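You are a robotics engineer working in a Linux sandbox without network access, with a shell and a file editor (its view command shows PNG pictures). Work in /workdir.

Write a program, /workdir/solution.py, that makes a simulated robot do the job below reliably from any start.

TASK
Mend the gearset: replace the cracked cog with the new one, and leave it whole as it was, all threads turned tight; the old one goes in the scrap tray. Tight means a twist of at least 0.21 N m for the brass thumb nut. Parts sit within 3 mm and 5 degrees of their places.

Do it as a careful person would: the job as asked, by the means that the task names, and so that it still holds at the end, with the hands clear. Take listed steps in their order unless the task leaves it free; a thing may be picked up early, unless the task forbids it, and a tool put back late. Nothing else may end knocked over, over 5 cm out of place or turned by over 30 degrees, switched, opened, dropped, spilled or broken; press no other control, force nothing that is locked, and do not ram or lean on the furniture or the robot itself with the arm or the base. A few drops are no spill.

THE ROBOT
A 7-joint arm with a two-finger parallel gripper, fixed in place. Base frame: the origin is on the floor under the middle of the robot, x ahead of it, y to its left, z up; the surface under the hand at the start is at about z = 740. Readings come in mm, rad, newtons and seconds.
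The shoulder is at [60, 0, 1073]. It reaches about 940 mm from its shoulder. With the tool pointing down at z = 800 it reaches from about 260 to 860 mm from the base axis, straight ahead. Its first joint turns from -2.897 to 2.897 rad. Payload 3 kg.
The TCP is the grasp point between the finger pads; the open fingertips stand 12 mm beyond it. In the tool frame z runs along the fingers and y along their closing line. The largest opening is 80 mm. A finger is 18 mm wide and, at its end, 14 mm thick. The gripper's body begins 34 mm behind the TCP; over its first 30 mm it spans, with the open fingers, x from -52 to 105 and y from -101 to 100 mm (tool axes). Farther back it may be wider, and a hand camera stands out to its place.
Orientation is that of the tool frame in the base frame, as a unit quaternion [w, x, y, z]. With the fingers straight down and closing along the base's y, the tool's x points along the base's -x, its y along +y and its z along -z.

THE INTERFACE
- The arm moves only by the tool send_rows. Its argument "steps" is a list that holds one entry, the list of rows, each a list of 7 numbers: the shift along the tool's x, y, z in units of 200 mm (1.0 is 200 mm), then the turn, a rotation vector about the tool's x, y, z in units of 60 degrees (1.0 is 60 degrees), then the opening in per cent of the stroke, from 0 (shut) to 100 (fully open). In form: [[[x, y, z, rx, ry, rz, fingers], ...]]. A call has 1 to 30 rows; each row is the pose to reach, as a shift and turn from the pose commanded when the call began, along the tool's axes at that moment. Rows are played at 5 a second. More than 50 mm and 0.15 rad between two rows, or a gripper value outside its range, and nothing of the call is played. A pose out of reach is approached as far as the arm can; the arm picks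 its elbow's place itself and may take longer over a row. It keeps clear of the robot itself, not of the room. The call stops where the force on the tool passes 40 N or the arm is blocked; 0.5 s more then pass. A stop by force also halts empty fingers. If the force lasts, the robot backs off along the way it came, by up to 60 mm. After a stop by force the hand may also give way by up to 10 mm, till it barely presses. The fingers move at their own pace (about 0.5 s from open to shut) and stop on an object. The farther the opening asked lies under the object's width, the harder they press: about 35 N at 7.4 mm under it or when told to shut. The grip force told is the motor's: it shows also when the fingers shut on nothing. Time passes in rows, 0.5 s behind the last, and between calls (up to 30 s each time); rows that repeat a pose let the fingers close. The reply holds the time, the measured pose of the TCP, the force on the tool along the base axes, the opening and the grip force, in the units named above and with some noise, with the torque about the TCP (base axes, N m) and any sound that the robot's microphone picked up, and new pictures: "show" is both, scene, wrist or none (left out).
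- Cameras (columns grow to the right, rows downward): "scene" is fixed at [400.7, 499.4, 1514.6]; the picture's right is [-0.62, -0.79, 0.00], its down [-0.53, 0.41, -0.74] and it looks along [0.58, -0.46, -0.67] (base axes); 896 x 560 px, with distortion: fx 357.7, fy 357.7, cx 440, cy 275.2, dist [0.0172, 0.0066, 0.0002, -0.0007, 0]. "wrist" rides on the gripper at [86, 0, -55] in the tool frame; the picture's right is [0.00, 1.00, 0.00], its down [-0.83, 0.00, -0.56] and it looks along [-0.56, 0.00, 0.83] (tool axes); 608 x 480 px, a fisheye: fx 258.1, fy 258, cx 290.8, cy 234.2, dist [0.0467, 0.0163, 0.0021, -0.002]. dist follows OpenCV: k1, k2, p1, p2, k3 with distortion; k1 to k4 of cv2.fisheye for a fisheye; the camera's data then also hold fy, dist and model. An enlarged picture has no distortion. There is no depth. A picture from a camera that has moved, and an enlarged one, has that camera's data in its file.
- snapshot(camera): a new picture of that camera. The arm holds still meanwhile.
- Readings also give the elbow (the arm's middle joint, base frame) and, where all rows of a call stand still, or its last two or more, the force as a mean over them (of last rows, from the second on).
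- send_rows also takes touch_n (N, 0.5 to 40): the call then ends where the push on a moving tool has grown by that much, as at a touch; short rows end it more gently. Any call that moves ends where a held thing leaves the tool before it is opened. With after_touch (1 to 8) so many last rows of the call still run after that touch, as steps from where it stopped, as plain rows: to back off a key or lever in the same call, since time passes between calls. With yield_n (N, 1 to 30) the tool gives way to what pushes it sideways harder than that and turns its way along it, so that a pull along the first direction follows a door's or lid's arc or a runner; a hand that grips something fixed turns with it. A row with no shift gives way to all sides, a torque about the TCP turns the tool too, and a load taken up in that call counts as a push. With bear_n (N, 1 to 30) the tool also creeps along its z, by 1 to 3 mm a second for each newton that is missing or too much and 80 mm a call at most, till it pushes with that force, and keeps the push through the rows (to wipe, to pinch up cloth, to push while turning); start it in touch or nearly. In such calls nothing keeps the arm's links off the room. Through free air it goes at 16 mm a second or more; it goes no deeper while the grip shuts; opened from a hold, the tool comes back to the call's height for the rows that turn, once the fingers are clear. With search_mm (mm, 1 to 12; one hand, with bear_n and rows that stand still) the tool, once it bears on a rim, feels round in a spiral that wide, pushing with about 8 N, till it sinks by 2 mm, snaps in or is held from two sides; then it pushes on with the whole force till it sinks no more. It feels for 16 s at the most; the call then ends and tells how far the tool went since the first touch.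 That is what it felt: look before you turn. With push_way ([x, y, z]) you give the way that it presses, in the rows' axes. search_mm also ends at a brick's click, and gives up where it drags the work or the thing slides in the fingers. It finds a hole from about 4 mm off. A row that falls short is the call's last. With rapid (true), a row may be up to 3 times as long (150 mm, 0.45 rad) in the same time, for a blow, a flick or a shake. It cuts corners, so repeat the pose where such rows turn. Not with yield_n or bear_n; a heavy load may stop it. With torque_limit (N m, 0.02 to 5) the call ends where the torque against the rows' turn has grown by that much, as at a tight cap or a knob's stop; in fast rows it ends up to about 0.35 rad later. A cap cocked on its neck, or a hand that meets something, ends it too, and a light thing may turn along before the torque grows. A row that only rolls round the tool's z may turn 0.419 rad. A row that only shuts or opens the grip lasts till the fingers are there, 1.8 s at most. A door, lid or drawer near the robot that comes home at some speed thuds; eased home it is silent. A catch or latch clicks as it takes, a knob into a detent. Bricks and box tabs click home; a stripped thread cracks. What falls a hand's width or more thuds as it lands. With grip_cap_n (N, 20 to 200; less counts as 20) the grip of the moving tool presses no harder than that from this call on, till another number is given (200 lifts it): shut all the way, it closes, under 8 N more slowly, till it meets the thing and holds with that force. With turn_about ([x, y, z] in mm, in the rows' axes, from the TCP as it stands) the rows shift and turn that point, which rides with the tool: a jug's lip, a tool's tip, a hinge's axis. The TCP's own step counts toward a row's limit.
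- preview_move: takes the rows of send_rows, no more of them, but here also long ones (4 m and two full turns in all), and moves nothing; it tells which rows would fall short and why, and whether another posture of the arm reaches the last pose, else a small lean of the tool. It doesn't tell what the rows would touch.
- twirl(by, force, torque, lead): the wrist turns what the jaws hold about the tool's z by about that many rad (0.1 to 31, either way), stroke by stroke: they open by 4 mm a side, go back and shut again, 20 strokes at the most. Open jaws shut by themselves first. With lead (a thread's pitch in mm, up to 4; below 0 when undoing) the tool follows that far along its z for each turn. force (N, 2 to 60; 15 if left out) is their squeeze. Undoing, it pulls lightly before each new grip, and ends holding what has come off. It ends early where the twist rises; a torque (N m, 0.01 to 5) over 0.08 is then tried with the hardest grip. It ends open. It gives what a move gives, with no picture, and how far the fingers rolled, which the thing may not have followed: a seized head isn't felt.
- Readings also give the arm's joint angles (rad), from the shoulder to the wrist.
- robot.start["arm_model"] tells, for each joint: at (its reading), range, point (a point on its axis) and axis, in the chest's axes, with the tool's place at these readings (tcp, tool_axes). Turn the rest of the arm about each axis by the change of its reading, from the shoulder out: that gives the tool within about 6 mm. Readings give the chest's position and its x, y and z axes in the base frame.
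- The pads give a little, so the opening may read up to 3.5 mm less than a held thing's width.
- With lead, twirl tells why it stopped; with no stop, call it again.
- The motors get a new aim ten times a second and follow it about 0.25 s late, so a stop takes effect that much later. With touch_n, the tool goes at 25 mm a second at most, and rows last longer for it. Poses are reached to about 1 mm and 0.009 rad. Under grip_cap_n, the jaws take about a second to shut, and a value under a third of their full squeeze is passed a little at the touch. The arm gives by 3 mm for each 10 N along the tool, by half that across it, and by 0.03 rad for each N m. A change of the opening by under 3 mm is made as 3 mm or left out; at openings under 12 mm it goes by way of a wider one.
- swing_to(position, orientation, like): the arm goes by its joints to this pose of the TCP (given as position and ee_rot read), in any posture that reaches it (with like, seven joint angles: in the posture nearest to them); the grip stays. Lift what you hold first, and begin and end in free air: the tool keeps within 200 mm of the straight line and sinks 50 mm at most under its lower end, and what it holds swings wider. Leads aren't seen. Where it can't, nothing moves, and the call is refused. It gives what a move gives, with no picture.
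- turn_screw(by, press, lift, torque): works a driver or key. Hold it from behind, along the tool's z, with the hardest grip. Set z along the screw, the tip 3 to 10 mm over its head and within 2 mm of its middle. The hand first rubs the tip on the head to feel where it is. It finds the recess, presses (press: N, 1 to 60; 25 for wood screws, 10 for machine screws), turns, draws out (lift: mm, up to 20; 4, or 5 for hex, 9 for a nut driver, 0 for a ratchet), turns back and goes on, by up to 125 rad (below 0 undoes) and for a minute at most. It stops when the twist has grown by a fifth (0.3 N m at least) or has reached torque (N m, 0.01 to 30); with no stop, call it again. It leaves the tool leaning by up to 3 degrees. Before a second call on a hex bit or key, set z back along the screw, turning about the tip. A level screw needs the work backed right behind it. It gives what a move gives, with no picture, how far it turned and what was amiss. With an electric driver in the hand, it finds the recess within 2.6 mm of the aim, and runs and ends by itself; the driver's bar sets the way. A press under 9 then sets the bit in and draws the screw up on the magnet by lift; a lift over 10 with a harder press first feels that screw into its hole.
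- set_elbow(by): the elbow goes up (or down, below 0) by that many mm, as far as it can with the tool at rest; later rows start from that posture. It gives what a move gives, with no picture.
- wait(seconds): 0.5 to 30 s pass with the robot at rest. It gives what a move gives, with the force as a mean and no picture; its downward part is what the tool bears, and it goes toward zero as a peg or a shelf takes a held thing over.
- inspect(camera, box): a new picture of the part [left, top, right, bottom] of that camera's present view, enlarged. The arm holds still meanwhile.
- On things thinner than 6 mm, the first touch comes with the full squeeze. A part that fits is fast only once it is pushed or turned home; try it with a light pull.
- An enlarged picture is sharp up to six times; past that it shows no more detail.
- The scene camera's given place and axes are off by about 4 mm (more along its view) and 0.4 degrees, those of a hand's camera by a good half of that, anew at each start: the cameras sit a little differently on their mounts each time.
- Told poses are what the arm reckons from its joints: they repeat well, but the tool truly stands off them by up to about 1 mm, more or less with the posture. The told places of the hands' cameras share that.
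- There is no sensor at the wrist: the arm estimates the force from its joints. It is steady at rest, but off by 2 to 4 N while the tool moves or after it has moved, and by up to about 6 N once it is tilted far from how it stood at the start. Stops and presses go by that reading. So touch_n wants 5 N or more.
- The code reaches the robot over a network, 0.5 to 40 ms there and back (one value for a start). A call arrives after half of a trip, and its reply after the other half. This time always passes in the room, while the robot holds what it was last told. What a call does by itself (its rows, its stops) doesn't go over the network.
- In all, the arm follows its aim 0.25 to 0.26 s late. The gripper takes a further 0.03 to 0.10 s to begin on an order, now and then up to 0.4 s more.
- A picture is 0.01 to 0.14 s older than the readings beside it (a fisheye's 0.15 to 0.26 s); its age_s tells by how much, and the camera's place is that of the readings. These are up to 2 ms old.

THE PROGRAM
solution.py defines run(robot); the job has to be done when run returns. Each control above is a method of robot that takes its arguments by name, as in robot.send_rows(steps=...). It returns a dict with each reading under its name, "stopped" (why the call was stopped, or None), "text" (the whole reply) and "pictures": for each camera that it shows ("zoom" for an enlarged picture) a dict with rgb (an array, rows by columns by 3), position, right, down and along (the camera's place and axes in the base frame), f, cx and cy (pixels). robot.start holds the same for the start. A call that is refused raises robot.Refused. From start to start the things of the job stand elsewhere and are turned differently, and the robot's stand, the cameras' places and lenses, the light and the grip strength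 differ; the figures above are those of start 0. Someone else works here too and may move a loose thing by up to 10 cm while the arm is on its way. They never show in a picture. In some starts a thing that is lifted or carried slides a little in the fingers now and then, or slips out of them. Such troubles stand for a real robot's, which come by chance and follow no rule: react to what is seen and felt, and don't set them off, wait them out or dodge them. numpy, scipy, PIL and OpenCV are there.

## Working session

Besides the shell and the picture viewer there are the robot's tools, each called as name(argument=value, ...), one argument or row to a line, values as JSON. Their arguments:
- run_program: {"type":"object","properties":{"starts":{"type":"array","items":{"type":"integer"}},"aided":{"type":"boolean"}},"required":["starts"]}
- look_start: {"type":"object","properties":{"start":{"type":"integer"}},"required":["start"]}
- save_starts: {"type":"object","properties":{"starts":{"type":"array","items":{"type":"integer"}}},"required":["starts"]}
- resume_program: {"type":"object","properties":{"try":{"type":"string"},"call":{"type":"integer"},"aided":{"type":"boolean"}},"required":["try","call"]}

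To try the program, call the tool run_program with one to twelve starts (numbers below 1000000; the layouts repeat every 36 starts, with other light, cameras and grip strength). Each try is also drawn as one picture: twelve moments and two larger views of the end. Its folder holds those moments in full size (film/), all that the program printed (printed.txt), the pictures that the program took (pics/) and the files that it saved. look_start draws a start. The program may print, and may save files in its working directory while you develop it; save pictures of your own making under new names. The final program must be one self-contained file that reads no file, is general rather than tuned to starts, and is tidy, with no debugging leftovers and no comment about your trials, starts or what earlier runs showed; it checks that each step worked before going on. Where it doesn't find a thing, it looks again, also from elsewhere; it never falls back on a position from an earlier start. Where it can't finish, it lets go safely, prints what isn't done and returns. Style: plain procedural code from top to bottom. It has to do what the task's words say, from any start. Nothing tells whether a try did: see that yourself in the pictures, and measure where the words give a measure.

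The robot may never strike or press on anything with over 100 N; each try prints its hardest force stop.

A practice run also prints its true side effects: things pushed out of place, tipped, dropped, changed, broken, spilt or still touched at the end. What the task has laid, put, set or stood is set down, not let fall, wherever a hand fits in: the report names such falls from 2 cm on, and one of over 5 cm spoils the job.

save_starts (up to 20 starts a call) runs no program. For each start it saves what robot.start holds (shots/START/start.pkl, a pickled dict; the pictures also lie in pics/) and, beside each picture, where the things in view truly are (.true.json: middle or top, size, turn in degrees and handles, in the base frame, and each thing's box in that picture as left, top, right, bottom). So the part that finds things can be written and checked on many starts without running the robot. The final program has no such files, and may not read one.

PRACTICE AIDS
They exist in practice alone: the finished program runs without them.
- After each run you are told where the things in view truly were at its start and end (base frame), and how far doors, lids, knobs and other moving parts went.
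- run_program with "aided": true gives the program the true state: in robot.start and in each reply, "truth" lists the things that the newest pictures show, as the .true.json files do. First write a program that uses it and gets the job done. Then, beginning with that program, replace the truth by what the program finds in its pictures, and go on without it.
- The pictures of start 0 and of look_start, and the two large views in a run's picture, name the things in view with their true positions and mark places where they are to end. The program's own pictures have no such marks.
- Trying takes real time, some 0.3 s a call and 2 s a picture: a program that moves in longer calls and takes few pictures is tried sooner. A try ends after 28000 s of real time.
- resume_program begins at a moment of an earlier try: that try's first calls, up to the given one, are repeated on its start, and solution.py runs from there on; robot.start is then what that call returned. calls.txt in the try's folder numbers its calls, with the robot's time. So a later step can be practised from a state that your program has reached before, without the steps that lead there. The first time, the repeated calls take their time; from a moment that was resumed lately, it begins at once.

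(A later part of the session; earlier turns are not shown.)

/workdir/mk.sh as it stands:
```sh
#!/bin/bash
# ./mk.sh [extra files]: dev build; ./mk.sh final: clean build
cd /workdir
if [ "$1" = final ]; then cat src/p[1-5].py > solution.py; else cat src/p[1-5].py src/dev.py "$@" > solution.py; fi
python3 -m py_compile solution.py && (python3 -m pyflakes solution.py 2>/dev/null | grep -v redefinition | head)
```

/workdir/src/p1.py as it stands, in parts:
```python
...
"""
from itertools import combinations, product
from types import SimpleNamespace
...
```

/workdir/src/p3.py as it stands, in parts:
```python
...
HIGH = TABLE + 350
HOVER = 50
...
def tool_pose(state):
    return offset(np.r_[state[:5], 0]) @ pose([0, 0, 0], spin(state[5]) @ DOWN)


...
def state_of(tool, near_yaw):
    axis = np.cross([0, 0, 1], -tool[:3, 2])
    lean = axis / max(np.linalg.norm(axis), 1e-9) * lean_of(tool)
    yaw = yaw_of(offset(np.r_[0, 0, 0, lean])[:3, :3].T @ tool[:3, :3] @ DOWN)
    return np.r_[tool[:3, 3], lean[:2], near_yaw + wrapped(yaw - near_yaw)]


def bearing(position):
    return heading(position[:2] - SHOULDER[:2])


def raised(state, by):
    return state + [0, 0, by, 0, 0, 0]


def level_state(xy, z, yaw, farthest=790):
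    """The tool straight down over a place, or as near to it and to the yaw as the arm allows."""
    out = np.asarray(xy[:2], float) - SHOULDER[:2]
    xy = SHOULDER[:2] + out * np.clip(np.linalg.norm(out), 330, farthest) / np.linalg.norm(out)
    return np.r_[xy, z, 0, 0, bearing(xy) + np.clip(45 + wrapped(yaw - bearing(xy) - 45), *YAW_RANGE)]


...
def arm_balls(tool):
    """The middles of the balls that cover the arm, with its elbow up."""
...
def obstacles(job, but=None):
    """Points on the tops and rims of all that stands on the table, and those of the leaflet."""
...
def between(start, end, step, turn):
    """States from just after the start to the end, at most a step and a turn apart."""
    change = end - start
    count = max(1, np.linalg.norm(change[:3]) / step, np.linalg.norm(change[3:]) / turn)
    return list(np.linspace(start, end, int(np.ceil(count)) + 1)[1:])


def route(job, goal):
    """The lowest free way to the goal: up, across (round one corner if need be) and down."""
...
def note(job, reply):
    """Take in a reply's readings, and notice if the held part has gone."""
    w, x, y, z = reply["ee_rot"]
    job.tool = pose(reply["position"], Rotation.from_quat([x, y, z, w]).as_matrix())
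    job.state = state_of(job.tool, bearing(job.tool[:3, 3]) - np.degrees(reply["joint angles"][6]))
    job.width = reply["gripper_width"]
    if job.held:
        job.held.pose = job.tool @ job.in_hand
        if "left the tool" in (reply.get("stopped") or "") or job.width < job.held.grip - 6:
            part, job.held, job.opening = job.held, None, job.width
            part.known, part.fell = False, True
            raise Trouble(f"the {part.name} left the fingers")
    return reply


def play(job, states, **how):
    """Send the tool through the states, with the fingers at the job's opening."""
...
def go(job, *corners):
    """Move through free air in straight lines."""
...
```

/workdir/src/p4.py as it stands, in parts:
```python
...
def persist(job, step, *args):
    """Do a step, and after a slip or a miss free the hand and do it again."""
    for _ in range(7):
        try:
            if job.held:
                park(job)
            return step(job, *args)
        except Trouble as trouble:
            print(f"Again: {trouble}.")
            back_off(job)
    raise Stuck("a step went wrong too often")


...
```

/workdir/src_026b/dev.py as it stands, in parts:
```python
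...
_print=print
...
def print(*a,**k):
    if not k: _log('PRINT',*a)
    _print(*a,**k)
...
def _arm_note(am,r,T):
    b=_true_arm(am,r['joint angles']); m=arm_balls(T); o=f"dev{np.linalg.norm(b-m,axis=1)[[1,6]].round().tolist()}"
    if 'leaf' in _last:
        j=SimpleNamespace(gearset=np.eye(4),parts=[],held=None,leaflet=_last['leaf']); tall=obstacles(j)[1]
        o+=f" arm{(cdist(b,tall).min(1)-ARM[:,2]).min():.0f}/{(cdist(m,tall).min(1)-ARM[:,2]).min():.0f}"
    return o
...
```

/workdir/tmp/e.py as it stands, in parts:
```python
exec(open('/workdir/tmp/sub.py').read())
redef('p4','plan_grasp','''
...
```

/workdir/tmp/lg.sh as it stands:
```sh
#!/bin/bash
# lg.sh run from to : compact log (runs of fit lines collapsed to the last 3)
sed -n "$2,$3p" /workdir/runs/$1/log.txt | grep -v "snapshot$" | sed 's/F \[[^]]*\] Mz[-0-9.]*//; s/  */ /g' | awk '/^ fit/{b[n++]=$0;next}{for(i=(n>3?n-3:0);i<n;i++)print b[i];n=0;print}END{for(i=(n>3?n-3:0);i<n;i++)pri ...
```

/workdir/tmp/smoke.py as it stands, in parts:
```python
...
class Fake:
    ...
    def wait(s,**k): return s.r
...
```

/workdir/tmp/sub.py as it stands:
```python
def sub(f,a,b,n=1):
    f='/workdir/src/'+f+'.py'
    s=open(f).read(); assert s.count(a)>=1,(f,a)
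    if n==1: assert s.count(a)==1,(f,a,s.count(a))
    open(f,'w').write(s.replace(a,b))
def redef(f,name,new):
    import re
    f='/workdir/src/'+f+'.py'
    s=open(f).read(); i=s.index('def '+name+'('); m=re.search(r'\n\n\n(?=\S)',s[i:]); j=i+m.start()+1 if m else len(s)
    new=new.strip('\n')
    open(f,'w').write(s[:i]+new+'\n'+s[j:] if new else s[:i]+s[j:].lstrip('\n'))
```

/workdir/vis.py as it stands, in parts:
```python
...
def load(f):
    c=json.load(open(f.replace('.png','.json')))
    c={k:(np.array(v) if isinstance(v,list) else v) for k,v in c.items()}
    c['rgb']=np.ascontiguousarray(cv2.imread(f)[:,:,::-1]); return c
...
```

run_program(
  starts=[30,31,32,33,34,35,21,23,25],
  aided=true,
)

```text
start 30: the program ran to its end; ended at 1093 s after 276 calls; force stops 0; side effects: none; picture: runs/027_start30/film.png
truly, at the start (base frame, mm): ring gear middle [685.0, 245.0, 762.0], turned -90.0 degrees; sun gear middle [685.0, 245.0, 792.0], turned -90.0 degrees; cog middle [700.0, 450.0, 756.0], turned 73.0 degrees; cog middle [707.0, 207.0, 770.0], turned -60.0 degrees; cog middle [707.0, 283.0, 770.0], turned 60.0 degrees; clear guard middle [685.0, 245.0, 801.0], turned -90.0 degrees; brass thumb nut middle [685.0, 349.0, 803.0], turned -90.0 degrees; brass thumb nut middle [685.0, 141.0, 803.0], turned -90.0 degrees; red hand knob middle [685.0, 245.0, 823.0], turned -90.0 degrees; cracked cog middle [641.0, 245.0, 770.0], turned 180.0 degrees; scrap tray top [780.0, 4.0, 744.0], turned -108.0 degrees
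truly, at the end (base frame, mm): ring gear middle [686.0, 245.0, 762.0], turned -90.0 degrees; sun gear middle [685.0, 245.0, 792.0], turned -90.0 degrees; cog middle [641.0, 245.0, 770.0], turned 61.0 degrees; cog middle [707.0, 207.0, 770.0], turned -60.0 degrees; cog middle [707.0, 283.0, 770.0], turned 60.0 degrees; clear guard middle [685.0, 245.0, 801.0], turned -90.0 degrees; brass thumb nut middle [685.0, 349.0, 803.0], turned -22.0 degrees; brass thumb nut middle [685.0, 141.0, 803.0], turned 4.0 degrees; red hand knob middle [685.0, 245.0, 823.0], turned -90.0 degrees; cracked cog middle [783.0, 3.0, 760.0], turned -178.0 degrees; scrap tray top [780.0, 4.0, 744.0], turned -108.0 degrees; leaflet middle [907.0, 316.0, 873.0], turned -86.0 degrees; scrap tray middle [780.0, 4.0, 755.0], turned -108.0 degrees
The gearset is mended and the cracked cog is in the scrap tray.
drops 1
calls 276 sim 1093.0

start 31: the program ran to its end; ended at 1659 s after 557 calls; force stops 0; side effects: none; picture: runs/027_start31/film.png
truly, at the start (base frame, mm): ring gear middle [453.0, 658.0, 762.0], turned -45.0 degrees; sun gear middle [453.0, 658.0, 792.0], turned -45.0 degrees; cog middle [269.0, 712.0, 756.0], turned 68.0 degrees; cog middle [495.0, 646.0, 770.0], turned -15.0 degrees; cog middle [441.0, 700.0, 770.0], turned 105.0 degrees; clear guard middle [453.0, 658.0, 801.0], turned -45.0 degrees; brass thumb nut middle [379.0, 731.0, 803.0], turned -45.0 degrees; brass thumb nut middle [526.0, 584.0, 803.0], turned -45.0 degrees; red hand knob middle [453.0, 658.0, 823.0], turned -45.0 degrees; cracked cog middle [421.0, 626.0, 770.0], turned -135.0 degrees; scrap tray top [605.0, 478.0, 744.0], turned -31.0 degrees
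truly, at the end (base frame, mm): ring gear middle [452.0, 658.0, 762.0], turned -45.0 degrees; sun gear middle [453.0, 657.0, 792.0], turned -45.0 degrees; cog middle [422.0, 627.0, 770.0], turned 65.0 degrees; cog middle [495.0, 646.0, 770.0], turned -15.0 degrees; cog middle [441.0, 700.0, 770.0], turned 105.0 degrees; clear guard middle [453.0, 658.0, 801.0], turned -45.0 degrees; brass thumb nut middle [379.0, 731.0, 803.0], turned -102.0 degrees; brass thumb nut middle [526.0, 584.0, 803.0], turned 141.0 degrees; red hand knob middle [453.0, 657.0, 823.0], turned -11.0 degrees; cracked cog middle [607.0, 477.0, 760.0], turned -167.0 degrees; scrap tray top [607.0, 477.0, 744.0], turned -31.0 degrees; scrap tray middle [607.0, 477.0, 755.0], turned -31.0 degrees; leaflet middle [629.0, 832.0, 873.0], turned -46.0 degrees
The gearset is mended and the cracked cog is in the scrap tray.
drops 6
calls 557 sim 1659.2

start 32: the program ran to its end; ended at 1372 s after 423 calls; force stops 0; side effects: none; picture: runs/027_start32/film.png
truly, at the start (base frame, mm): ring gear middle [685.0, 145.0, 762.0], turned -90.0 degrees; sun gear middle [685.0, 145.0, 792.0], turned -90.0 degrees; cog middle [636.0, 433.0, 756.0], turned 31.0 degrees; cog middle [707.0, 107.0, 770.0], turned -60.0 degrees; cog middle [707.0, 183.0, 770.0], turned 60.0 degrees; clear guard middle [685.0, 145.0, 801.0], turned -90.0 degrees; brass thumb nut middle [685.0, 249.0, 803.0], turned -90.0 degrees; brass thumb nut middle [685.0, 41.0, 803.0], turned -90.0 degrees; red hand knob middle [685.0, 145.0, 823.0], turned -90.0 degrees; cracked cog middle [641.0, 145.0, 770.0], turned -180.0 degrees; scrap tray top [629.0, -75.0, 744.0], turned -75.0 degrees; scrap tray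 middle [629.0, -75.0, 755.0], turned -75.0 degrees
truly, at the end (base frame, mm): ring gear middle [684.0, 144.0, 762.0], turned -89.0 degrees; sun gear middle [685.0, 145.0, 792.0], turned -93.0 degrees; cog middle [641.0, 145.0, 770.0], turned 24.0 degrees; cog middle [707.0, 107.0, 770.0], turned -59.0 degrees; cog middle [707.0, 183.0, 770.0], turned 63.0 degrees; clear guard middle [685.0, 145.0, 801.0], turned -90.0 degrees; brass thumb nut middle [685.0, 249.0, 803.0], turned 4.0 degrees; brass thumb nut middle [685.0, 41.0, 803.0], turned -21.0 degrees; red hand knob middle [685.0, 145.0, 823.0], turned 126.0 degrees; cracked cog middle [629.0, -76.0, 760.0], turned 144.0 degrees; scrap tray top [629.0, -75.0, 744.0], turned -75.0 degrees; leaflet middle [933.0, 95.0, 873.0], turned -89.0 degrees; scrap tray middle [629.0, -75.0, 755.0], turned -75.0 degrees
The gearset is mended and the cracked cog is in the scrap tray.
drops 6
calls 423 sim 1372.4

start 33: the program ran to its end; ended at 1190 s after 317 calls; force stops 0; side effects: none; picture: runs/027_start33/film.png
truly, at the start (base frame, mm): ring gear middle [635.0, 95.0, 762.0], turned -90.0 degrees; sun gear middle [635.0, 95.0, 792.0], turned -90.0 degrees; cog middle [518.0, 245.0, 756.0], turned 171.0 degrees; cog middle [657.0, 57.0, 770.0], turned -60.0 degrees; cog middle [657.0, 133.0, 770.0], turned 60.0 degrees; clear guard middle [635.0, 95.0, 801.0], turned -90.0 degrees; brass thumb nut middle [635.0, 199.0, 803.0], turned -90.0 degrees; brass thumb nut middle [635.0, -9.0, 803.0], turned -90.0 degrees; red hand knob middle [635.0, 95.0, 823.0], turned -90.0 degrees; cracked cog middle [591.0, 95.0, 770.0], turned 180.0 degrees; scrap tray top [641.0, -274.0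, 744.0], turned -111.0 degrees
truly, at the end (base frame, mm): ring gear middle [635.0, 95.0, 762.0], turned -90.0 degrees; sun gear middle [635.0, 95.0, 792.0], turned -90.0 degrees; cog middle [591.0, 95.0, 770.0], turned -140.0 degrees; cog middle [657.0, 57.0, 770.0], turned -60.0 degrees; cog middle [657.0, 133.0, 770.0], turned 60.0 degrees; clear guard middle [635.0, 95.0, 801.0], turned -90.0 degrees; brass thumb nut middle [635.0, 199.0, 803.0], turned 124.0 degrees; brass thumb nut middle [635.0, -9.0, 803.0], turned -55.0 degrees; red hand knob middle [635.0, 95.0, 823.0], turned -91.0 degrees; cracked cog middle [643.0, -273.0, 760.0], turned 138.0 degrees; scrap tray top [641.0, -274.0, 744.0], turned -111.0 degrees; leaflet middle [883.0, 103.0, 873.0], turned -93.0 degrees
The gearset is mended and the cracked cog is in the scrap tray.
drops 2
calls 317 sim 1190.4

start 34: the program ran to its end; ended at 1897 s after 603 calls; force stops 0; side effects: none; picture: runs/027_start34/film.png
truly, at the start (base frame, mm): ring gear middle [453.0, 658.0, 762.0], turned -45.0 degrees; sun gear middle [453.0, 658.0, 792.0], turned -45.0 degrees; cog middle [349.0, 450.0, 756.0], turned 84.0 degrees; cog middle [495.0, 646.0, 770.0], turned -15.0 degrees; cog middle [441.0, 700.0, 770.0], turned 105.0 degrees; clear guard middle [453.0, 658.0, 801.0], turned -45.0 degrees; brass thumb nut middle [379.0, 731.0, 803.0], turned -45.0 degrees; brass thumb nut middle [526.0, 584.0, 803.0], turned -45.0 degrees; red hand knob middle [453.0, 658.0, 823.0], turned -45.0 degrees; cracked cog middle [421.0, 626.0, 770.0], turned -135.0 degrees; scrap tray top [722.0, 410.0, 744.0], turned -84.0 degrees
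truly, at the end (base frame, mm): ring gear middle [452.0, 658.0, 762.0], turned -45.0 degrees; sun gear middle [453.0, 658.0, 792.0], turned -43.0 degrees; cog middle [421.0, 626.0, 770.0], turned 123.0 degrees; cog middle [495.0, 646.0, 770.0], turned -15.0 degrees; cog middle [441.0, 700.0, 770.0], turned 105.0 degrees; clear guard middle [453.0, 658.0, 801.0], turned -45.0 degrees; brass thumb nut middle [237.0, 481.0, 748.0], turned 109.0 degrees; brass thumb nut middle [459.0, 426.0, 748.0], turned 2.0 degrees; red hand knob middle [552.0, 443.0, 748.0], turned -46.0 degrees; cracked cog middle [723.0, 410.0, 760.0], turned 139.0 degrees; scrap tray top [722.0, 410.0, 744.0], turned -84.0 degrees
Stopped: a step went wrong too often. Not done: tighten the first nut; tighten the second nut; press the knob on.
drops 8
calls 603 sim 1897.1

start 35: the program ran to its end; ended at 1152 s after 318 calls; force stops 0; side effects: none; picture: runs/027_start35/film.png
truly, at the start (base frame, mm): ring gear middle [685.0, 195.0, 762.0], turned -90.0 degrees; sun gear middle [685.0, 195.0, 792.0], turned -90.0 degrees; cog middle [448.0, 352.0, 756.0], turned -68.0 degrees; cog middle [707.0, 157.0, 770.0], turned -60.0 degrees; cog middle [707.0, 233.0, 770.0], turned 60.0 degrees; clear guard middle [685.0, 195.0, 801.0], turned -90.0 degrees; brass thumb nut middle [685.0, 299.0, 803.0], turned -90.0 degrees; brass thumb nut middle [685.0, 91.0, 803.0], turned -90.0 degrees; red hand knob middle [685.0, 195.0, 823.0], turned -90.0 degrees; cracked cog middle [641.0, 195.0, 770.0], turned 180.0 degrees; scrap tray top [769.0, -144.0, 744.0], turned -114.0 degrees
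truly, at the end (base frame, mm): ring gear middle [684.0, 195.0, 762.0], turned -90.0 degrees; sun gear middle [685.0, 194.0, 792.0], turned -89.0 degrees; cog middle [641.0, 194.0, 770.0], turned -20.0 degrees; cog middle [707.0, 157.0, 770.0], turned -62.0 degrees; cog middle [707.0, 233.0, 770.0], turned 61.0 degrees; clear guard middle [686.0, 194.0, 801.0], turned -90.0 degrees; brass thumb nut middle [685.0, 299.0, 803.0], turned -22.0 degrees; brass thumb nut middle [685.0, 91.0, 803.0], turned -17.0 degrees; red hand knob middle [685.0, 194.0, 823.0], turned -89.0 degrees; cracked cog middle [770.0, -145.0, 760.0], turned 109.0 degrees; leaflet middle [927.0, 182.0, 873.0], turned -90.0 degrees
The gearset is mended and the cracked cog is in the scrap tray.
drops 3
calls 318 sim 1152.1

start 21: the program ran to its end; ended at 1318 s after 372 calls; force stops 0; side effects: none; picture: runs/027_start21/film.png
truly, at the start (base frame, mm): ring gear middle [735.0, 195.0, 762.0], turned -90.0 degrees; sun gear middle [735.0, 195.0, 792.0], turned -90.0 degrees; cog middle [591.0, 371.0, 756.0], turned -41.0 degrees; cog middle [757.0, 157.0, 770.0], turned -60.0 degrees; cog middle [757.0, 233.0, 770.0], turned 60.0 degrees; clear guard middle [735.0, 195.0, 801.0], turned -90.0 degrees; brass thumb nut middle [735.0, 299.0, 803.0], turned -90.0 degrees; brass thumb nut middle [735.0, 91.0, 803.0], turned -90.0 degrees; red hand knob middle [735.0, 195.0, 823.0], turned -90.0 degrees; cracked cog middle [691.0, 195.0, 770.0], turned 180.0 degrees; scrap tray top [879.0, -108.0, 744.0], turned -64.0 degrees
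truly, at the end (base frame, mm): ring gear middle [735.0, 195.0, 762.0], turned -90.0 degrees; sun gear middle [735.0, 195.0, 792.0], turned -90.0 degrees; cog middle [691.0, 195.0, 770.0], turned -40.0 degrees; cog middle [757.0, 157.0, 770.0], turned -60.0 degrees; cog middle [757.0, 233.0, 770.0], turned 60.0 degrees; clear guard middle [735.0, 196.0, 801.0], turned -90.0 degrees; brass thumb nut middle [735.0, 299.0, 803.0], turned -114.0 degrees; brass thumb nut middle [735.0, 91.0, 803.0], turned 170.0 degrees; red hand knob middle [735.0, 195.0, 823.0], turned -90.0 degrees; cracked cog middle [865.0, -98.0, 760.0], turned 160.0 degrees; scrap tray top [879.0, -108.0, 744.0], turned -64.0 degrees; leaflet middle [963.0, 231.0, 873.0], turned -85.0 degrees
The gearset is mended and the cracked cog is in the scrap tray.
drops 7
calls 372 sim 1317.7

start 23: the program ran to its end; ended at 1600 s after 462 calls; force stops 0; side effects: none; picture: runs/027_start23/film.png
truly, at the start (base frame, mm): ring gear middle [635.0, 245.0, 762.0], turned -90.0 degrees; sun gear middle [635.0, 245.0, 792.0], turned -90.0 degrees; cog middle [471.0, 390.0, 756.0], turned 62.0 degrees; cog middle [657.0, 283.0, 770.0], turned 60.0 degrees; clear guard middle [635.0, 245.0, 801.0], turned -90.0 degrees; brass thumb nut middle [635.0, 349.0, 803.0], turned -90.0 degrees; brass thumb nut middle [635.0, 141.0, 803.0], turned -90.0 degrees; red hand knob middle [635.0, 245.0, 823.0], turned -90.0 degrees; cracked cog middle [591.0, 245.0, 770.0], turned 180.0 degrees; scrap tray top [772.0, -47.0, 744.0], turned -89.0 degrees
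truly, at the end (base frame, mm): ring gear middle [634.0, 245.0, 762.0], turned -92.0 degrees; sun gear middle [635.0, 245.0, 792.0], turned -86.0 degrees; cog middle [592.0, 245.0, 770.0], turned 175.0 degrees; cog middle [657.0, 207.0, 770.0], turned -64.0 degrees; cog middle [657.0, 283.0, 770.0], turned 59.0 degrees; clear guard middle [635.0, 245.0, 801.0], turned -90.0 degrees; brass thumb nut middle [635.0, 349.0, 803.0], turned -29.0 degrees; brass thumb nut middle [635.0, 141.0, 803.0], turned -26.0 degrees; red hand knob middle [635.0, 245.0, 823.0], turned -89.0 degrees; cracked cog middle [773.0, -48.0, 760.0], turned -79.0 degrees; scrap tray top [772.0, -47.0, 744.0], turned -89.0 degrees; leaflet middle [868.0, 259.0, 873.0], turned -90.0 degrees
The gearset is mended and the cracked cog is in the scrap tray.
drops 6
calls 462 sim 1600.3

start 25: the program ran to its end; ended at 577 s after 159 calls; force stops 0; side effects: none; picture: runs/027_start25/film.png
truly, at the start (base frame, mm): ring gear middle [685.0, 145.0, 762.0], turned -90.0 degrees; sun gear middle [685.0, 145.0, 792.0], turned -90.0 degrees; cog middle [545.0, 234.0, 756.0], turned -150.0 degrees; cog middle [707.0, 107.0, 770.0], turned -60.0 degrees; cog middle [707.0, 183.0, 770.0], turned 60.0 degrees; clear guard middle [685.0, 145.0, 801.0], turned -90.0 degrees; brass thumb nut middle [685.0, 249.0, 803.0], turned -90.0 degrees; brass thumb nut middle [685.0, 41.0, 803.0], turned -90.0 degrees; red hand knob middle [685.0, 145.0, 823.0], turned -90.0 degrees; cracked cog middle [641.0, 145.0, 770.0], turned 180.0 degrees; scrap tray top [799.0, -202.0, 744.0], turned -94.0 degrees
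truly, at the end (base frame, mm): ring gear middle [685.0, 145.0, 762.0], turned -90.0 degrees; sun gear middle [685.0, 144.0, 792.0], turned -90.0 degrees; cog middle [545.0, 234.0, 756.0], turned -150.0 degrees; cog middle [707.0, 107.0, 770.0], turned -60.0 degrees; cog middle [707.0, 183.0, 770.0], turned 60.0 degrees; clear guard middle [514.0, 100.0, 763.0], turned -99.0 degrees; brass thumb nut middle [661.0, 369.0, 748.0], turned -163.0 degrees; brass thumb nut middle [534.0, -81.0, 748.0], turned -24.0 degrees; red hand knob middle [630.0, -79.0, 748.0], turned -68.0 degrees; cracked cog middle [641.0, 145.0, 770.0], turned 180.0 degrees; scrap tray top [799.0, -202.0, 744.0], turned -94.0 degrees; leaflet middle [915.0, 139.0, 873.0], turned -82.0 degrees; scrap tray middle [799.0, -202.0, 755.0], turned -94.0 degrees
Again: the arm fell short of its aim (out of reach).
Again: the arm fell short of its aim (out of reach).
Again: the arm fell short of its aim (out of reach).
Again: the arm fell short of its aim (out of reach).
Again: the arm fell short of its aim (out of reach).
Stopped: a step went wrong too often. Not done: lift off the guard; tell which cog is cracked; put the cracked cog in the scrap tray; fit the new cog; put the guard back; tighten the first nut; tighten the second nut; press the knob on.
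drops 2
calls 159 sim 576.8
```

```bash
cd /workdir && grep -n "PRINT" runs/027_start25/log.txt | cut -c1-100 | head -5; tmp/lg.sh 027_start25 140 215 190 | tail -48
```

```text
84:PRINT Again: the guard left the fingers.
109:PRINT Again: the guard left the fingers.
132:PRINT Again: the arm fell short of its aim (out of reach).
139:PRINT Again: the arm fell short of its aim (out of reach).
146:PRINT Again: the arm fell short of its aim (out of reach).
#138 t556 back_off>set_fingers 1 [512.8 100.2 819.7 5.6 -11.7 177.9] w65.9 dev[72.0, 63.0] arm411/406 
#139 t557 back_off 3 [513.4 99.7 876.1 5.6 -11.7 177.9] w65.9 dev[32.0, 37.0] arm467/473 
#140 t559 reach_for>travel 5 [511.9 98.7 827.2 6.6 -11.8 177.8] w53.6 dev[70.0, 61.0] arm417/412 
#141 t560 reach_for>travel 1 [512.9 98.9 825.5 5.9 -12.3 177.9] w53.6 dev[72.0, 62.0] arm415/409 
#142 t560 take>reach_for 2 [513.1 99.4 823. 6.1 -11.7 177.9] w53.6 dev[71.0, 63.0] arm413/408 
#143 t561 take>reach_for 1 [513. 99.2 819.6 5.5 -11.7 177.3] w53.6 dev[70.0, 64.0] arm411/406 
PRINT Again: the arm fell short of its aim (out of reach).
#144 t562 back_off>set_fingers 1 [513.1 100.1 819.6 5.4 -11.6 177.3] w65.9 dev[69.0, 64.0] arm411/407 
#145 t563 back_off 3 [512.9 99.2 876.3 5.4 -11.6 177.3] w65.9 dev[30.0, 35.0] arm468/475 
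#146 t565 reach_for>travel 5 [512.3 100.4 830.5 6.3 -12.3 178.2] w53.6 dev[69.0, 60.0] arm420/415 
#147 t566 reach_for>travel 1 [511.9 99. 828.1 6.3 -12.3 178.2] w53.6 dev[72.0, 61.0] arm418/412 
#148 t566 take>reach_for 2 [512.8 99.6 820.7 5.9 -11.6 177.7] w53.6 dev[71.0, 63.0] arm411/407 
#149 t567 take>reach_for 1 [512.9 100. 818.3 5.9 -11.6 177.7] w53.6 dev[74.0, 64.0] arm409/403 
PRINT Again: the arm fell short of its aim (out of reach).
#150 t568 back_off>set_fingers 1 [512.8 100. 818.3 5.4 -11.5 177.8] w65.9 dev[69.0, 63.0] arm410/406 
#151 t569 back_off 3 [513.3 99.4 876. 5.3 -11.5 177.7] w65.9 dev[30.0, 35.0] arm468/474 
#152 t570 reach_for>travel 5 [511.9 100. 831.1 6.5 -12.3 178. ] w53.6 dev[69.0, 60.0] arm420/415 
#153 t571 reach_for>travel 1 [511.7 99.4 828. 6.6 -11.7 178. ] w53.6 dev[67.0, 60.0] arm418/414 
#154 t572 take>reach_for 2 [512.5 99.5 824.5 6.1 -11.6 177.9] w53.6 dev[68.0, 62.0] arm415/412 
#155 t573 take>reach_for 1 [512.9 99.6 822.6 6.1 -11.6 178. ] w53.6 dev[70.0, 63.0] arm413/409 
PRINT Again: the arm fell short of its aim (out of reach).
#156 t574 back_off>set_fingers 1 [512.8 99.5 822.6 6.1 -11.7 177.6] w65.9 dev[71.0, 63.0] arm413/408 
#157 t575 back_off 3 [512.5 100.2 875.7 6.1 -11.7 177.6] w65.9 dev[35.0, 40.0] arm464/471 
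PRINT Stopped: a step went wrong too often. Not done: lift off the guard; tell which cog is cracked; put the cracked cog in the scrap tray; fit the new cog; put the guard back; tighten the f
#158 t576 back_off>set_fingers 1 [512.6 100.2 875.6 6.1 -11.7 177.8] w77.7 dev[36.0, 41.0] arm464/471 
#159 t577 give_up>back_off 2 [512.6 100.2 875.6 6.1 -11.7 177.8] w77.7 dev[36.0, 41.0] arm464/471 
```

```bash
cd /workdir && grep -n "PRINT" runs/027_start34/log.txt | cut -c1-100; grep -c shove runs/027*/log.txt | tr '\n' ' '
```

```text
33:PRINT Again: the knob left the fingers.
138:PRINT Again: the guard left the fingers.
182:PRINT Again: the cracked cog left the fingers.
282:PRINT Again: the nut left the fingers.
411:PRINT Again: the nut left the fingers.
512:PRINT Again: the nut left the fingers.
561:PRINT Again: the nut left the fingers.
891:PRINT Again: the nut left the fingers.
987:PRINT Again: the nut left the fingers.
1011:PRINT Again: the nut left the fingers.
1014:PRINT Stopped: a step went wrong too often. Not done: tighten the first nut; tighten the second
runs/027_start21/log.txt:0 runs/027_start23/log.txt:6 runs/027_start25/log.txt:0 runs/027_start30/log.txt:0 runs/027_start31/log.txt:0 runs/027_start32/log.txt:0 runs/027_start33/log.txt:0 runs/027_start34/log.txt:0 runs/027_start35/log.txt:0 
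```

```bash
cd /workdir && tmp/lg.sh 027_start25 100 133 200; ls runs/027_start25; grep -n "^ *1[23][0-9]" runs/027_start25/calls.txt | head -14 | cut -c1-250
```

```text
 fit GUARD x3 [684.6 143. 787.5] tilt3/86 yaw-89.8 a=0.90 0.9s err[-0.4 -1.5 -2. ] dyaw0.2 tilt0
 fit GUARD x3 [684.5 143.1 787.5] tilt3/83 yaw-89.8 a=0.90 0.8s err[-0.4 -1.4 -2. ] dyaw0.2 tilt0
 ears -89.83 -> -92.40 True
#105 t502 reach_for>travel 7 [684.3 143.8 857.4 -0.3 0.1 177.8] w53.6 dev[30.0, 77.0] arm285/295 
#106 t503 take>reach_for 2 [685.2 145.4 837.7 0.1 -0. 177.8] w53.6 dev[31.0, 79.0] arm274/285 
#107 t506 reach_for>lower 13 {'touch_n': 7} [684.7 144.4 807.3 0. -0. 177.3] w53.6 dev[33.0, 82.0] arm259/270 
#108 t508 hold>set_fingers 1 [684.5 144.2 807.7 -0.2 -0.1 177.1] w37.7 g40 dev[32.0, 81.0] arm259/271 
#109 t510 take>lift 9 [684.4 143.8 856.7 -0.2 0. 177.1] w37.7 g40 dev[29.0, 77.0] arm285/295 
#110 t513 hover_over>travel 11 [452.3 84.5 865.8 0.2 -0.1 163.8] w42.5 dev[1.0, 2.0] arm508/507 
PRINT Again: the guard left the fingers.
#111 t514 back_off>set_fingers 1 [452.5 85. 865.8 0.2 -0.1 163.8] w54.8 dev[2.0, 3.0] arm508/507 
#112 t515 back_off 2 [452.3 85.1 876.5 0.2 -0.1 163.7] w54.8 dev[7.0, 14.0] arm513/513 
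#113 t519 views_round>travel 17 [452.6 84.7 909.5 -0.2 -0.3 72.4] w79.5 dev[32.0, 72.0] arm510/529 
#116 t525 views_round>travel 21 [452.5 84.8 909.7 0.1 0.2 -47.9] w79.5 dev[61.0, 161.0] arm480/528 
 fit GUARD x2 [514.1 99.2 750. ] tilt0/0 yaw-105.7 a=0.87 0.6s err[ 0.1 -0.8 -1.5] dyaw-6.7 tilt7
 fit GUARD x2 [514.2 99.2 749.8] tilt0/0 yaw-105.7 a=0.87 0.7s err[ 0.2 -0.8 -1.7] dyaw-6.7 tilt7
 fit GUARD x2 [514.2 99.2 749.8] tilt0/0 yaw-105.7 a=0.87 0.6s err[ 0.2 -0.8 -1.7] dyaw-6.7 tilt7
#119 t530 views_round>travel 5 [494.2 121.1 880.8 0.1 0.3 -47.9] w79.5 dev[62.0, 160.0] arm430/472 
#122 t536 views_round>travel 21 [505.2 70.4 879.8 0.2 -0.4 72.6] w79.5 dev[30.0, 63.0] arm449/472 
#125 t541 views_round>travel 21 [543.2 105.5 879.1 -0.2 0.3 192.5] w79.5 dev[21.0, 46.0] arm422/432 
 fit GUARD x3 [516.4 100.1 750.8] tilt13/-161 yaw-105.0 a=0.90 1.0s err[-0.2 -0.7 -1. ] dyaw-6.0 tilt7
 fit GUARD x3 [516.3 100.6 750.9] tilt14/-152 yaw-105.1 a=0.90 1.1s err[-0.2 -0.7 -0.9] dyaw-6.1 tilt7
 ears -105.14 -> -101.77 True
#128 t547 reach_for>travel 7 [513.1 98.9 828.5 6.4 -12.5 177.8] w53.6 dev[75.0, 62.0] arm417/410 
#129 t548 reach_for>travel 1 [512.2 99.4 822.6 6.1 -11.9 177.8] w53.6 dev[74.0, 63.0] arm413/407 
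#130 t548 take>reach_for 2 [512.2 99.4 822.6 6.1 -11.9 177.8] w53.6 dev[74.0, 63.0] arm413/407 
#131 t549 take>reach_for 1 [512.3 99.7 820.1 5.8 -11.4 177.8] w53.6 dev[68.0, 63.0] arm412/409 
PRINT Again: the arm fell short of its aim (out of reach).
#132 t550 back_off>set_fingers 1 [512.3 99.6 820.1 5.8 -11.4 177.8] w65.9 dev[68.0, 63.0] arm412/409 
calls.txt
film
film.png
log.txt
pics
printed.txt
solution.py
120:120 530.6 s wait
121:121 530.7 s snapshot
122:122 535.5 s send_rows
123:123 536.6 s wait
124:124 536.6 s snapshot
125:125 541.4 s send_rows
126:126 542.4 s wait
127:127 542.5 s snapshot
128:128 546.9 s send_rows
129:129 547.7 s send_rows
130:130 548.5 s send_rows
131:131 549.2 s send_rows
132:132 550.2 s send_rows
133:133 551.3 s send_rows
```

```bash
cd /workdir && cat > tmp/x5.py <<'EOF'


def run(robot):
    job = SimpleNamespace(robot=robot, mount=np.eye(4), opening=54, held=None, parts=[], leaflet=None)
    r=note(job, robot.start)
    r=note(job,robot.wait(seconds=0.5))
    _print(np.round(r['joint angles'],2).tolist(), r['elbow'], job.state)
    goal=raised(job.state,-30)
    step = np.linalg.inv(job.tool) @ tool_pose(goal)
    turn = np.degrees(Rotation.from_matrix(step[:3, :3]).as_rotvec())
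    p=robot.preview_move(steps=[[[float(v) for v in (*step[:3, 3] / 200, *turn / 60, 67)]]])
    _print(p['text'][:600])
    r=play(job,between(job.state,goal,10,3)); _print(r['text'][:300]); _print(np.round(r['joint angles'],2).tolist(), r['elbow'], job.state)
    r=note(job,robot.set_elbow(by=200)); _print(np.round(r['joint angles'],2).tolist(), r['elbow'], job.state)
    r=play(job,between(job.state,goal,10,3)); _print(np.round(r['joint angles'],2).tolist(), r['elbow'], job.state)
EOF
./mk.sh tmp/x5.py; python3 -c "
import pickle; S=pickle.load(open('shots/25/start.pkl','rb')); print(S['arm_model']['range'])"
```

```text
[[-2.86234, 2.86234], [-1.72788, 1.72788], [-2.86234, 2.86234], [0.10472, 3.03687], [-2.86234, 2.86234], [-0.57596, 3.12414], [-3.64774, 2.07694]]
```

resume_program(
  try="027_start25",
  call=131,
  aided=true,
)

```text
start 25: the program ran to its end; ended at 553 s after 5 calls; force stops 0; side effects: none; picture: runs/028_start25/film.png
truly, at the start (base frame, mm): ring gear middle [685.0, 145.0, 762.0], turned -90.0 degrees; sun gear middle [685.0, 145.0, 792.0], turned -90.0 degrees; cog middle [545.0, 234.0, 756.0], turned -150.0 degrees; cog middle [707.0, 107.0, 770.0], turned -60.0 degrees; cog middle [707.0, 183.0, 770.0], turned 60.0 degrees; clear guard middle [685.0, 145.0, 801.0], turned -90.0 degrees; brass thumb nut middle [685.0, 249.0, 803.0], turned -90.0 degrees; brass thumb nut middle [685.0, 41.0, 803.0], turned -90.0 degrees; red hand knob middle [685.0, 145.0, 823.0], turned -90.0 degrees; cracked cog middle [641.0, 145.0, 770.0], turned 180.0 degrees; scrap tray top [799.0, -202.0, 744.0], turned -94.0 degrees
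truly, at the end (base frame, mm): ring gear middle [685.0, 145.0, 762.0], turned -90.0 degrees; sun gear middle [685.0, 144.0, 792.0], turned -90.0 degrees; cog middle [545.0, 234.0, 756.0], turned -150.0 degrees; cog middle [707.0, 107.0, 770.0], turned -60.0 degrees; cog middle [707.0, 183.0, 770.0], turned 60.0 degrees; clear guard middle [514.0, 100.0, 763.0], turned -99.0 degrees; brass thumb nut middle [661.0, 369.0, 748.0], turned -163.0 degrees; brass thumb nut middle [534.0, -81.0, 748.0], turned -24.0 degrees; red hand knob middle [630.0, -79.0, 748.0], turned -68.0 degrees; cracked cog middle [641.0, 145.0, 770.0], turned 180.0 degrees; scrap tray top [799.0, -202.0, 744.0], turned -94.0 degrees; leaflet middle [915.0, 139.0, 873.0], turned -82.0 degrees; scrap tray middle [799.0, -202.0, 755.0], turned -94.0 degrees
[-2.5, -0.29, 2.85, 2.56, 0.92, 0.13, -3.63] [207.0, 80.9, 1353.1] [512.3  99.7 820.3   5.6 -11.4 177.8]
would fall short: row 1 (row 1: joint 3, 7 at its end (1 is at the shoulder); short by 22.0 mm and 0.017 rad; another posture of the arm reaches the last pose)
time_s: 551.3
position: [513.5, 100.4, 812.4]
ee_rot: [-0.047, 0.994, -0.019, 0.097]
force: [-0.2, 0.1, -2.1]
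moment: [-0.02, -0.2, 0.12]
gripper_width: 53.6
gripper_force: 0.1
joint angles: [-2.506, -0.321, 2.871, 2.546, 0.942, 0.117, -3.648]
elbow: [214.0, 86.4, 1348.2]
out of reach, approached as
[-2.51, -0.32, 2.87, 2.55, 0.94, 0.12, -3.65] [214.0, 86.4, 1348.2] [513.5 100.4 812.4   5.2 -11.2 177.8]
[-2.51, -0.32, 2.87, 2.55, 0.94, 0.12, -3.65] [214.0, 86.4, 1348.2] [513.4 100.4 812.4   5.2 -11.2 177.8]
[-2.5, -0.34, 2.87, 2.54, 0.94, 0.12, -3.63] [218.0, 89.9, 1345.1] [513.5 100.4 806.6   4.8 -10.7 177.2]
```

```bash
cd /workdir && cat > tmp/ed.py <<'EOF'
exec(open('/workdir/tmp/sub.py').read())
sub('p3','''    job.state = state_of(job.tool, bearing(job.tool[:3, 3]) - np.degrees(reply["joint angles"][6]))
    job.width = reply["gripper_width"]
''','''    job.joints, job.width = reply["joint angles"], reply["gripper_width"]
    job.state = state_of(job.tool, bearing(job.tool[:3, 3]) - np.degrees(job.joints[6]))
''')
redef('p3','travel','''
def unwind(job):
    """High over the table, swing an arm whose shoulder has wound up back to its plain posture."""
    high = level_state(job.state, HIGH, bearing(job.state) + 45, 690)
    play(job, between(job.state, raised(job.state, HIGH - job.state[2]), 25, 7))
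    if job.state[2] > HIGH - 30:
        x, y, z, w = Rotation.from_matrix(tool_pose(high)[:3, :3]).as_quat()
        like = [np.radians(bearing(high)), 0, 0, 2, 0, 1, np.radians(-45)]
        note(job, job.robot.swing_to(position=high[:3].tolist(), orientation=[w, x, y, z], like=like))


def travel(job, goal):
    """Go to the goal by a free way. Where the arm then lies over the leaflet, hold the elbow up."""
    if abs(job.joints[2]) > 1.7:
        unwind(job)
    go(job, *route(job, goal))
    if cdist(arm_balls(tool_pose(raised(goal, -HOVER))), obstacles(job)[1]).min(initial=1e3) < 130:
        note(job, job.robot.set_elbow(by=200))
''')
sub('p4','''    for _ in range(7):
        try:''','''    for _ in range(10):
        try:''')
sub('dev','''o=f"dev{np.linalg.norm(b-m,axis=1)[[1,6]].round().tolist()}"''','''o=f"q{np.round(r['joint angles'][:3],1).tolist()}".replace(' ','')+f" dev{np.linalg.norm(b-m,axis=1)[[1,6]].round().tolist()}"''')
EOF
python3 tmp/ed.py; cat > tmp/x5.py <<'EOF'


def _run(robot):
    job = SimpleNamespace(robot=robot, mount=np.eye(4), opening=54, held=None, parts=[], leaflet=None)
    r=note(job, robot.start)
    s0=job.state.copy()
    P=lambda n:_print(n,np.round(job.joints,2).tolist(), job.state)
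    P('start'); unwind(job); P('unwound')
    for k in range(2):
      go(job,np.r_[452,85,866,0,0,164]); P('a')
      go(job,np.r_[452,85,910,0,0,72]); P('b')
      go(job,np.r_[452,85,910,0,0,-48]); P('c')
      go(job,np.r_[494,121,880,0,0,-48]); P('d')
      go(job,np.r_[505,70,880,0,0,72]); P('e')
      go(job,np.r_[543,105,880,0,0,192]); P('f')
      go(job,s0+[0,0,5,0,0,0]); P('g')
      if abs(job.joints[2])>1.7: unwind(job); P('unwound')
EOF
./mk.sh tmp/x5.py
```

```text
(no output)
```

resume_program(
  try="027_start25",
  call=131,
  aided=true,
)

```text
start 25: the program ran to its end; ended at 600 s after 16 calls; force stops 0; side effects: none; picture: runs/029_start25/film.png
truly, at the start (base frame, mm): ring gear middle [685.0, 145.0, 762.0], turned -90.0 degrees; sun gear middle [685.0, 145.0, 792.0], turned -90.0 degrees; cog middle [545.0, 234.0, 756.0], turned -150.0 degrees; cog middle [707.0, 107.0, 770.0], turned -60.0 degrees; cog middle [707.0, 183.0, 770.0], turned 60.0 degrees; clear guard middle [685.0, 145.0, 801.0], turned -90.0 degrees; brass thumb nut middle [685.0, 249.0, 803.0], turned -90.0 degrees; brass thumb nut middle [685.0, 41.0, 803.0], turned -90.0 degrees; red hand knob middle [685.0, 145.0, 823.0], turned -90.0 degrees; cracked cog middle [641.0, 145.0, 770.0], turned 180.0 degrees; scrap tray top [799.0, -202.0, 744.0], turned -94.0 degrees
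truly, at the end (base frame, mm): ring gear middle [685.0, 145.0, 762.0], turned -90.0 degrees; sun gear middle [685.0, 144.0, 792.0], turned -90.0 degrees; cog middle [545.0, 234.0, 756.0], turned -150.0 degrees; cog middle [707.0, 107.0, 770.0], turned -60.0 degrees; cog middle [707.0, 183.0, 770.0], turned 60.0 degrees; clear guard middle [514.0, 100.0, 763.0], turned -99.0 degrees; brass thumb nut middle [661.0, 369.0, 748.0], turned -163.0 degrees; brass thumb nut middle [534.0, -81.0, 748.0], turned -24.0 degrees; red hand knob middle [630.0, -79.0, 748.0], turned -68.0 degrees; cracked cog middle [641.0, 145.0, 770.0], turned 180.0 degrees; scrap tray top [799.0, -202.0, 744.0], turned -94.0 degrees; leaflet middle [915.0, 139.0, 873.0], turned -82.0 degrees; scrap tray middle [799.0, -202.0, 755.0], turned -94.0 degrees
start [-2.5, -0.29, 2.85, 2.56, 0.92, 0.13, -3.63] [512.3  99.8 820.1   5.6 -11.4 177.8]
unwound [0.21, -0.27, 0.01, 2.31, 0.0, 1.1, -0.78] [ 511.9   99.4 1090.2   -0.1    0.1   57.4]
a [0.38, -0.0, -0.17, 2.72, 0.0, 0.43, -2.65] [452.6  85.5 865.9   0.    0.2 164.1]
b [0.28, -0.14, -0.07, 2.72, -0.02, 0.55, -1.03] [452.3  85.1 909.8   0.1  -0.5  71.8]
c [0.09, -0.14, 0.13, 2.72, 0.03, 0.56, 1.03] [452.4  85.  910.   -0.   -0.1 -47.9]
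d [0.11, 0.07, 0.16, 2.56, -0.02, 0.52, 1.12] [493.1 120.9 879.6   0.    0.4 -47.9]
e [-0.05, 0.07, 0.2, 2.57, -0.02, 0.5, -1.08] [504.8  69.7 880.2   0.2  -0.   71.8]
f [-0.18, 0.18, 0.39, 2.42, -0.14, 0.56, -3.04] [543.4 105.3 880.   -0.2   0.1 192.4]
g [-0.15, 0.26, 0.31, 2.64, -0.16, 0.04, -2.8] [512.  100.5 825.3   5.9 -11.5 177.7]
a [-0.16, -0.01, 0.37, 2.73, 0.0, 0.41, -2.65] [451.8  84.9 866.3  -0.2  -0.3 163.9]
b [-0.2, -0.15, 0.43, 2.71, 0.12, 0.57, -1.13] [452.1  85.  909.2   0.1   0.3  71.9]
c [-0.38, -0.17, 0.63, 2.71, 0.17, 0.57, 0.93] [452.   85.  910.3  -0.4  -0.1 -48. ]
d [-0.41, 0.09, 0.66, 2.56, -0.1, 0.51, 1.18] [494.6 121.2 879.6   0.4   0.1 -48.1]
e [-0.69, 0.1, 0.82, 2.56, -0.15, 0.52, -1.0] [504.7  70.3 880.4   0.    0.2  72. ]
f [-0.88, 0.36, 1.06, 2.4, -0.55, 0.64, -2.75] [543.2 104.4 880.7  -0.2  -0.1 192.2]
g [-0.62, 0.35, 0.65, 2.57, -0.9, 0.14, -2.24] [511.6 101.  825.2   5.8 -11.4 177.8]
calls 16 sim 600.2
```

```bash
cd /workdir && cat > tmp/ed.py <<'EOF'
exec(open('/workdir/tmp/sub.py').read())
sub('p1','from itertools import','from contextlib import suppress\nfrom itertools import')
sub('p3','''        note(job, job.robot.swing_to(position=high[:3].tolist(), orientation=[w, x, y, z], like=like))
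''','''        with suppress(job.robot.Refused):
            note(job, job.robot.swing_to(position=high[:3].tolist(), orientation=[w, x, y, z], like=like))
''')
sub('p3','abs(job.joints[2]) > 1.7','abs(job.joints[2]) > 1.4')
EOF
python3 tmp/ed.py; n=$(grep -n shove runs/027_start23/log.txt | head -1 | cut -d: -f1); tmp/lg.sh 027_start23 $((n-4)) $((n+75)) 150 | sed 's/dev\[[^]]*\] arm[-0-9/]*//' | head -44
```

```text
 fit COG x3 [734.9 91. 767.7] tilt125/-135 yaw34.4 a=0.93 1.3s err[ 1.6 -0.2 -0.6] dyaw-8.6 tilt125
 fit COG x3 [735.2 90.7 769.5] tilt130/-139 yaw-44.7 a=0.92 1.4s err[2. 0.8 0.2] dyaw-7.7 tilt125
 fit COG x3 [734.8 91. 767.7] tilt125/-135 yaw67.7 a=0.94 1.7s err[ 1.6 -0.2 -0.6] dyaw4.7 tilt125
#206 t793 shove>set_fingers 1 [760. 87.9 924.2 -0.1 0.1 187. ] w0.0 g24  
#207 t796 shove>travel 14 [758.3 114.9 832. 5.2 -29.9 137.5] w0.0 g24  
#208 t797 reach_for>shove 2 [758. 113.4 811.6 4.6 -29.4 137.2] w0.0 g24  
#209 t800 shove>lower 12 {'touch_n': 7} [758.3 115.1 781.8 4.9 -29.7 137.2] w0.0 g25  
#210 t805 reach_for>shove 21 {'touch_n': 10} [722.6 78.8 782.1 4.9 -29.7 137.2] w0.0 g25  
#211 t806 reach_for>shove 3 [722.5 78. 831.9 4.8 -29.7 137.2] w0.0 g24  
#212 t810 views_round>travel 15 [734.5 91.8 909.8 -0. -0.2 67.7] w80.0  
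#215 t815 views_round>travel 21 [735.2 90.7 910. 0.2 0.4 -52.3] w80.0  
 fit COG x2 [713.9 61.2 749.9] tilt0/0 yaw67.7 a=0.82 0.8s err[3.9 3.2 6.9] dyaw-7.3 tilt126
#218 t819 views_round>travel 5 [697. 86.2 830.2 -0. -0.3 -54.9] w80.0  
#221 t825 views_round>travel 21 [701.2 33.6 829.7 -0.1 0.1 65.5] w80.0  
#224 t831 views_round>travel 22 [744. 64.4 889.9 -0.1 0.1 185.5] w80.0  
 fit COG x3 [718.9 67.5 771.5] tilt141/-134 yaw110.8 a=0.87 1.7s err[ 2. 2.3 -0. ] dyaw-4.2 tilt126
 fit COG x3 [718.9 69. 769.2] tilt130/-128 yaw177.0 a=0.91 1.7s err[ 1.3 1.3 -0. ] dyaw2.0 tilt126
 fit COG x3 [718.4 69.3 768.1] tilt127/-125 yaw176.3 a=0.92 1.8s err[ 1.1 0.9 -0.5] dyaw1.3 tilt126
#227 t866 reach_for>travel 22 [711.7 60.1 846.3 10.9 -7.3 54.9] w63.0  
#228 t867 reach_for>travel 2 [711.8 60.4 817.1 10.2 -7.5 55. ] w63.0  
#229 t868 take>reach_for 2 [711.5 58.9 795.9 10.6 -7.8 54.5] w63.0  
#230 t871 reach_for>lower 12 {'touch_n': 7} [712.3 59.8 765.8 11. -7.2 55. ] w63.0  
#231 t873 hold>set_fingers 1 [712.5 59.7 765.6 10.5 -7.1 54.9] w47.4 g45  
#232 t874 take>lift 4 [712.1 60.2 785.7 10.5 -7.1 54.9] w47.4 g45  
#233 t878 hover_over>travel 16 [625. -84.7 805.4 7.5 51.3 -8.2] w47.4 g45  
#234 t879 park>set_down 2 [625.6 -84.8 791.5 7.8 51.3 -8.5] w47.4 g45  
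#235 t882 set_down>lower 13 {'touch_n': 6} [626.1 -84.9 769.4 7.8 51.3 -8.5] w47.4 g44  stopped in row 12: the force on the t
#236 t883 let_go>set_fingers 1 [625.4 -84.4 769.4 7.8 51.3 -8.5] w61.1  
#237 t884 set_down>let_go 3 [625.7 -84.6 819.7 7.8 51.3 -8.5] w61.1  
#238 t888 views_round>travel 17 [634.2 -85.4 910. -0.2 0.3 -68.5] w80.0  
#241 t894 views_round>travel 21 [633.1 -86.3 910.2 0.1 0. 51.4] w80.0  
 fit COG x2 [655.3 -79.4 738.8] tilt0/0 yaw56.4 a=0.81 0.9s err[ 1.3 -0.4 -1.2] dyaw-9.6 tilt0
#244 t897 views_round>travel 6 [ 637. -103.1 818.3 0.1 0.1 52.5] w80.0  
#247 t903 views_round>travel 21 [643.7 -51.4 819.2 0. -0.2 -67.6] w80.0  
#250 t909 views_round>travel 22 [668.5 -70.5 818.7 -0.3 -0.1 76.5] w80.0  
#251 t913 views_round>travel 16 [685. -83.9 819.4 0. 0.2 172.3] w80.0  
 fit COG x3 [650.3 -78.9 739.7] tilt27/2 yaw62.2 a=0.84 1.4s err[ 3.4 0.4 -2. ] dyaw-3.8 tilt0
 fit COG x3 [651.4 -82.7 739.8] tilt33/50 yaw49.0 a=0.83 1.4s err[ 2.9 3. -2.8] dyaw3.0 tilt0
 fit COG x3 [654.8 -83.8 739.6] tilt27/84 yaw46.1 a=0.84 1.4s err[ 1.6 2.5 -2.2] dyaw0.1 tilt0
```

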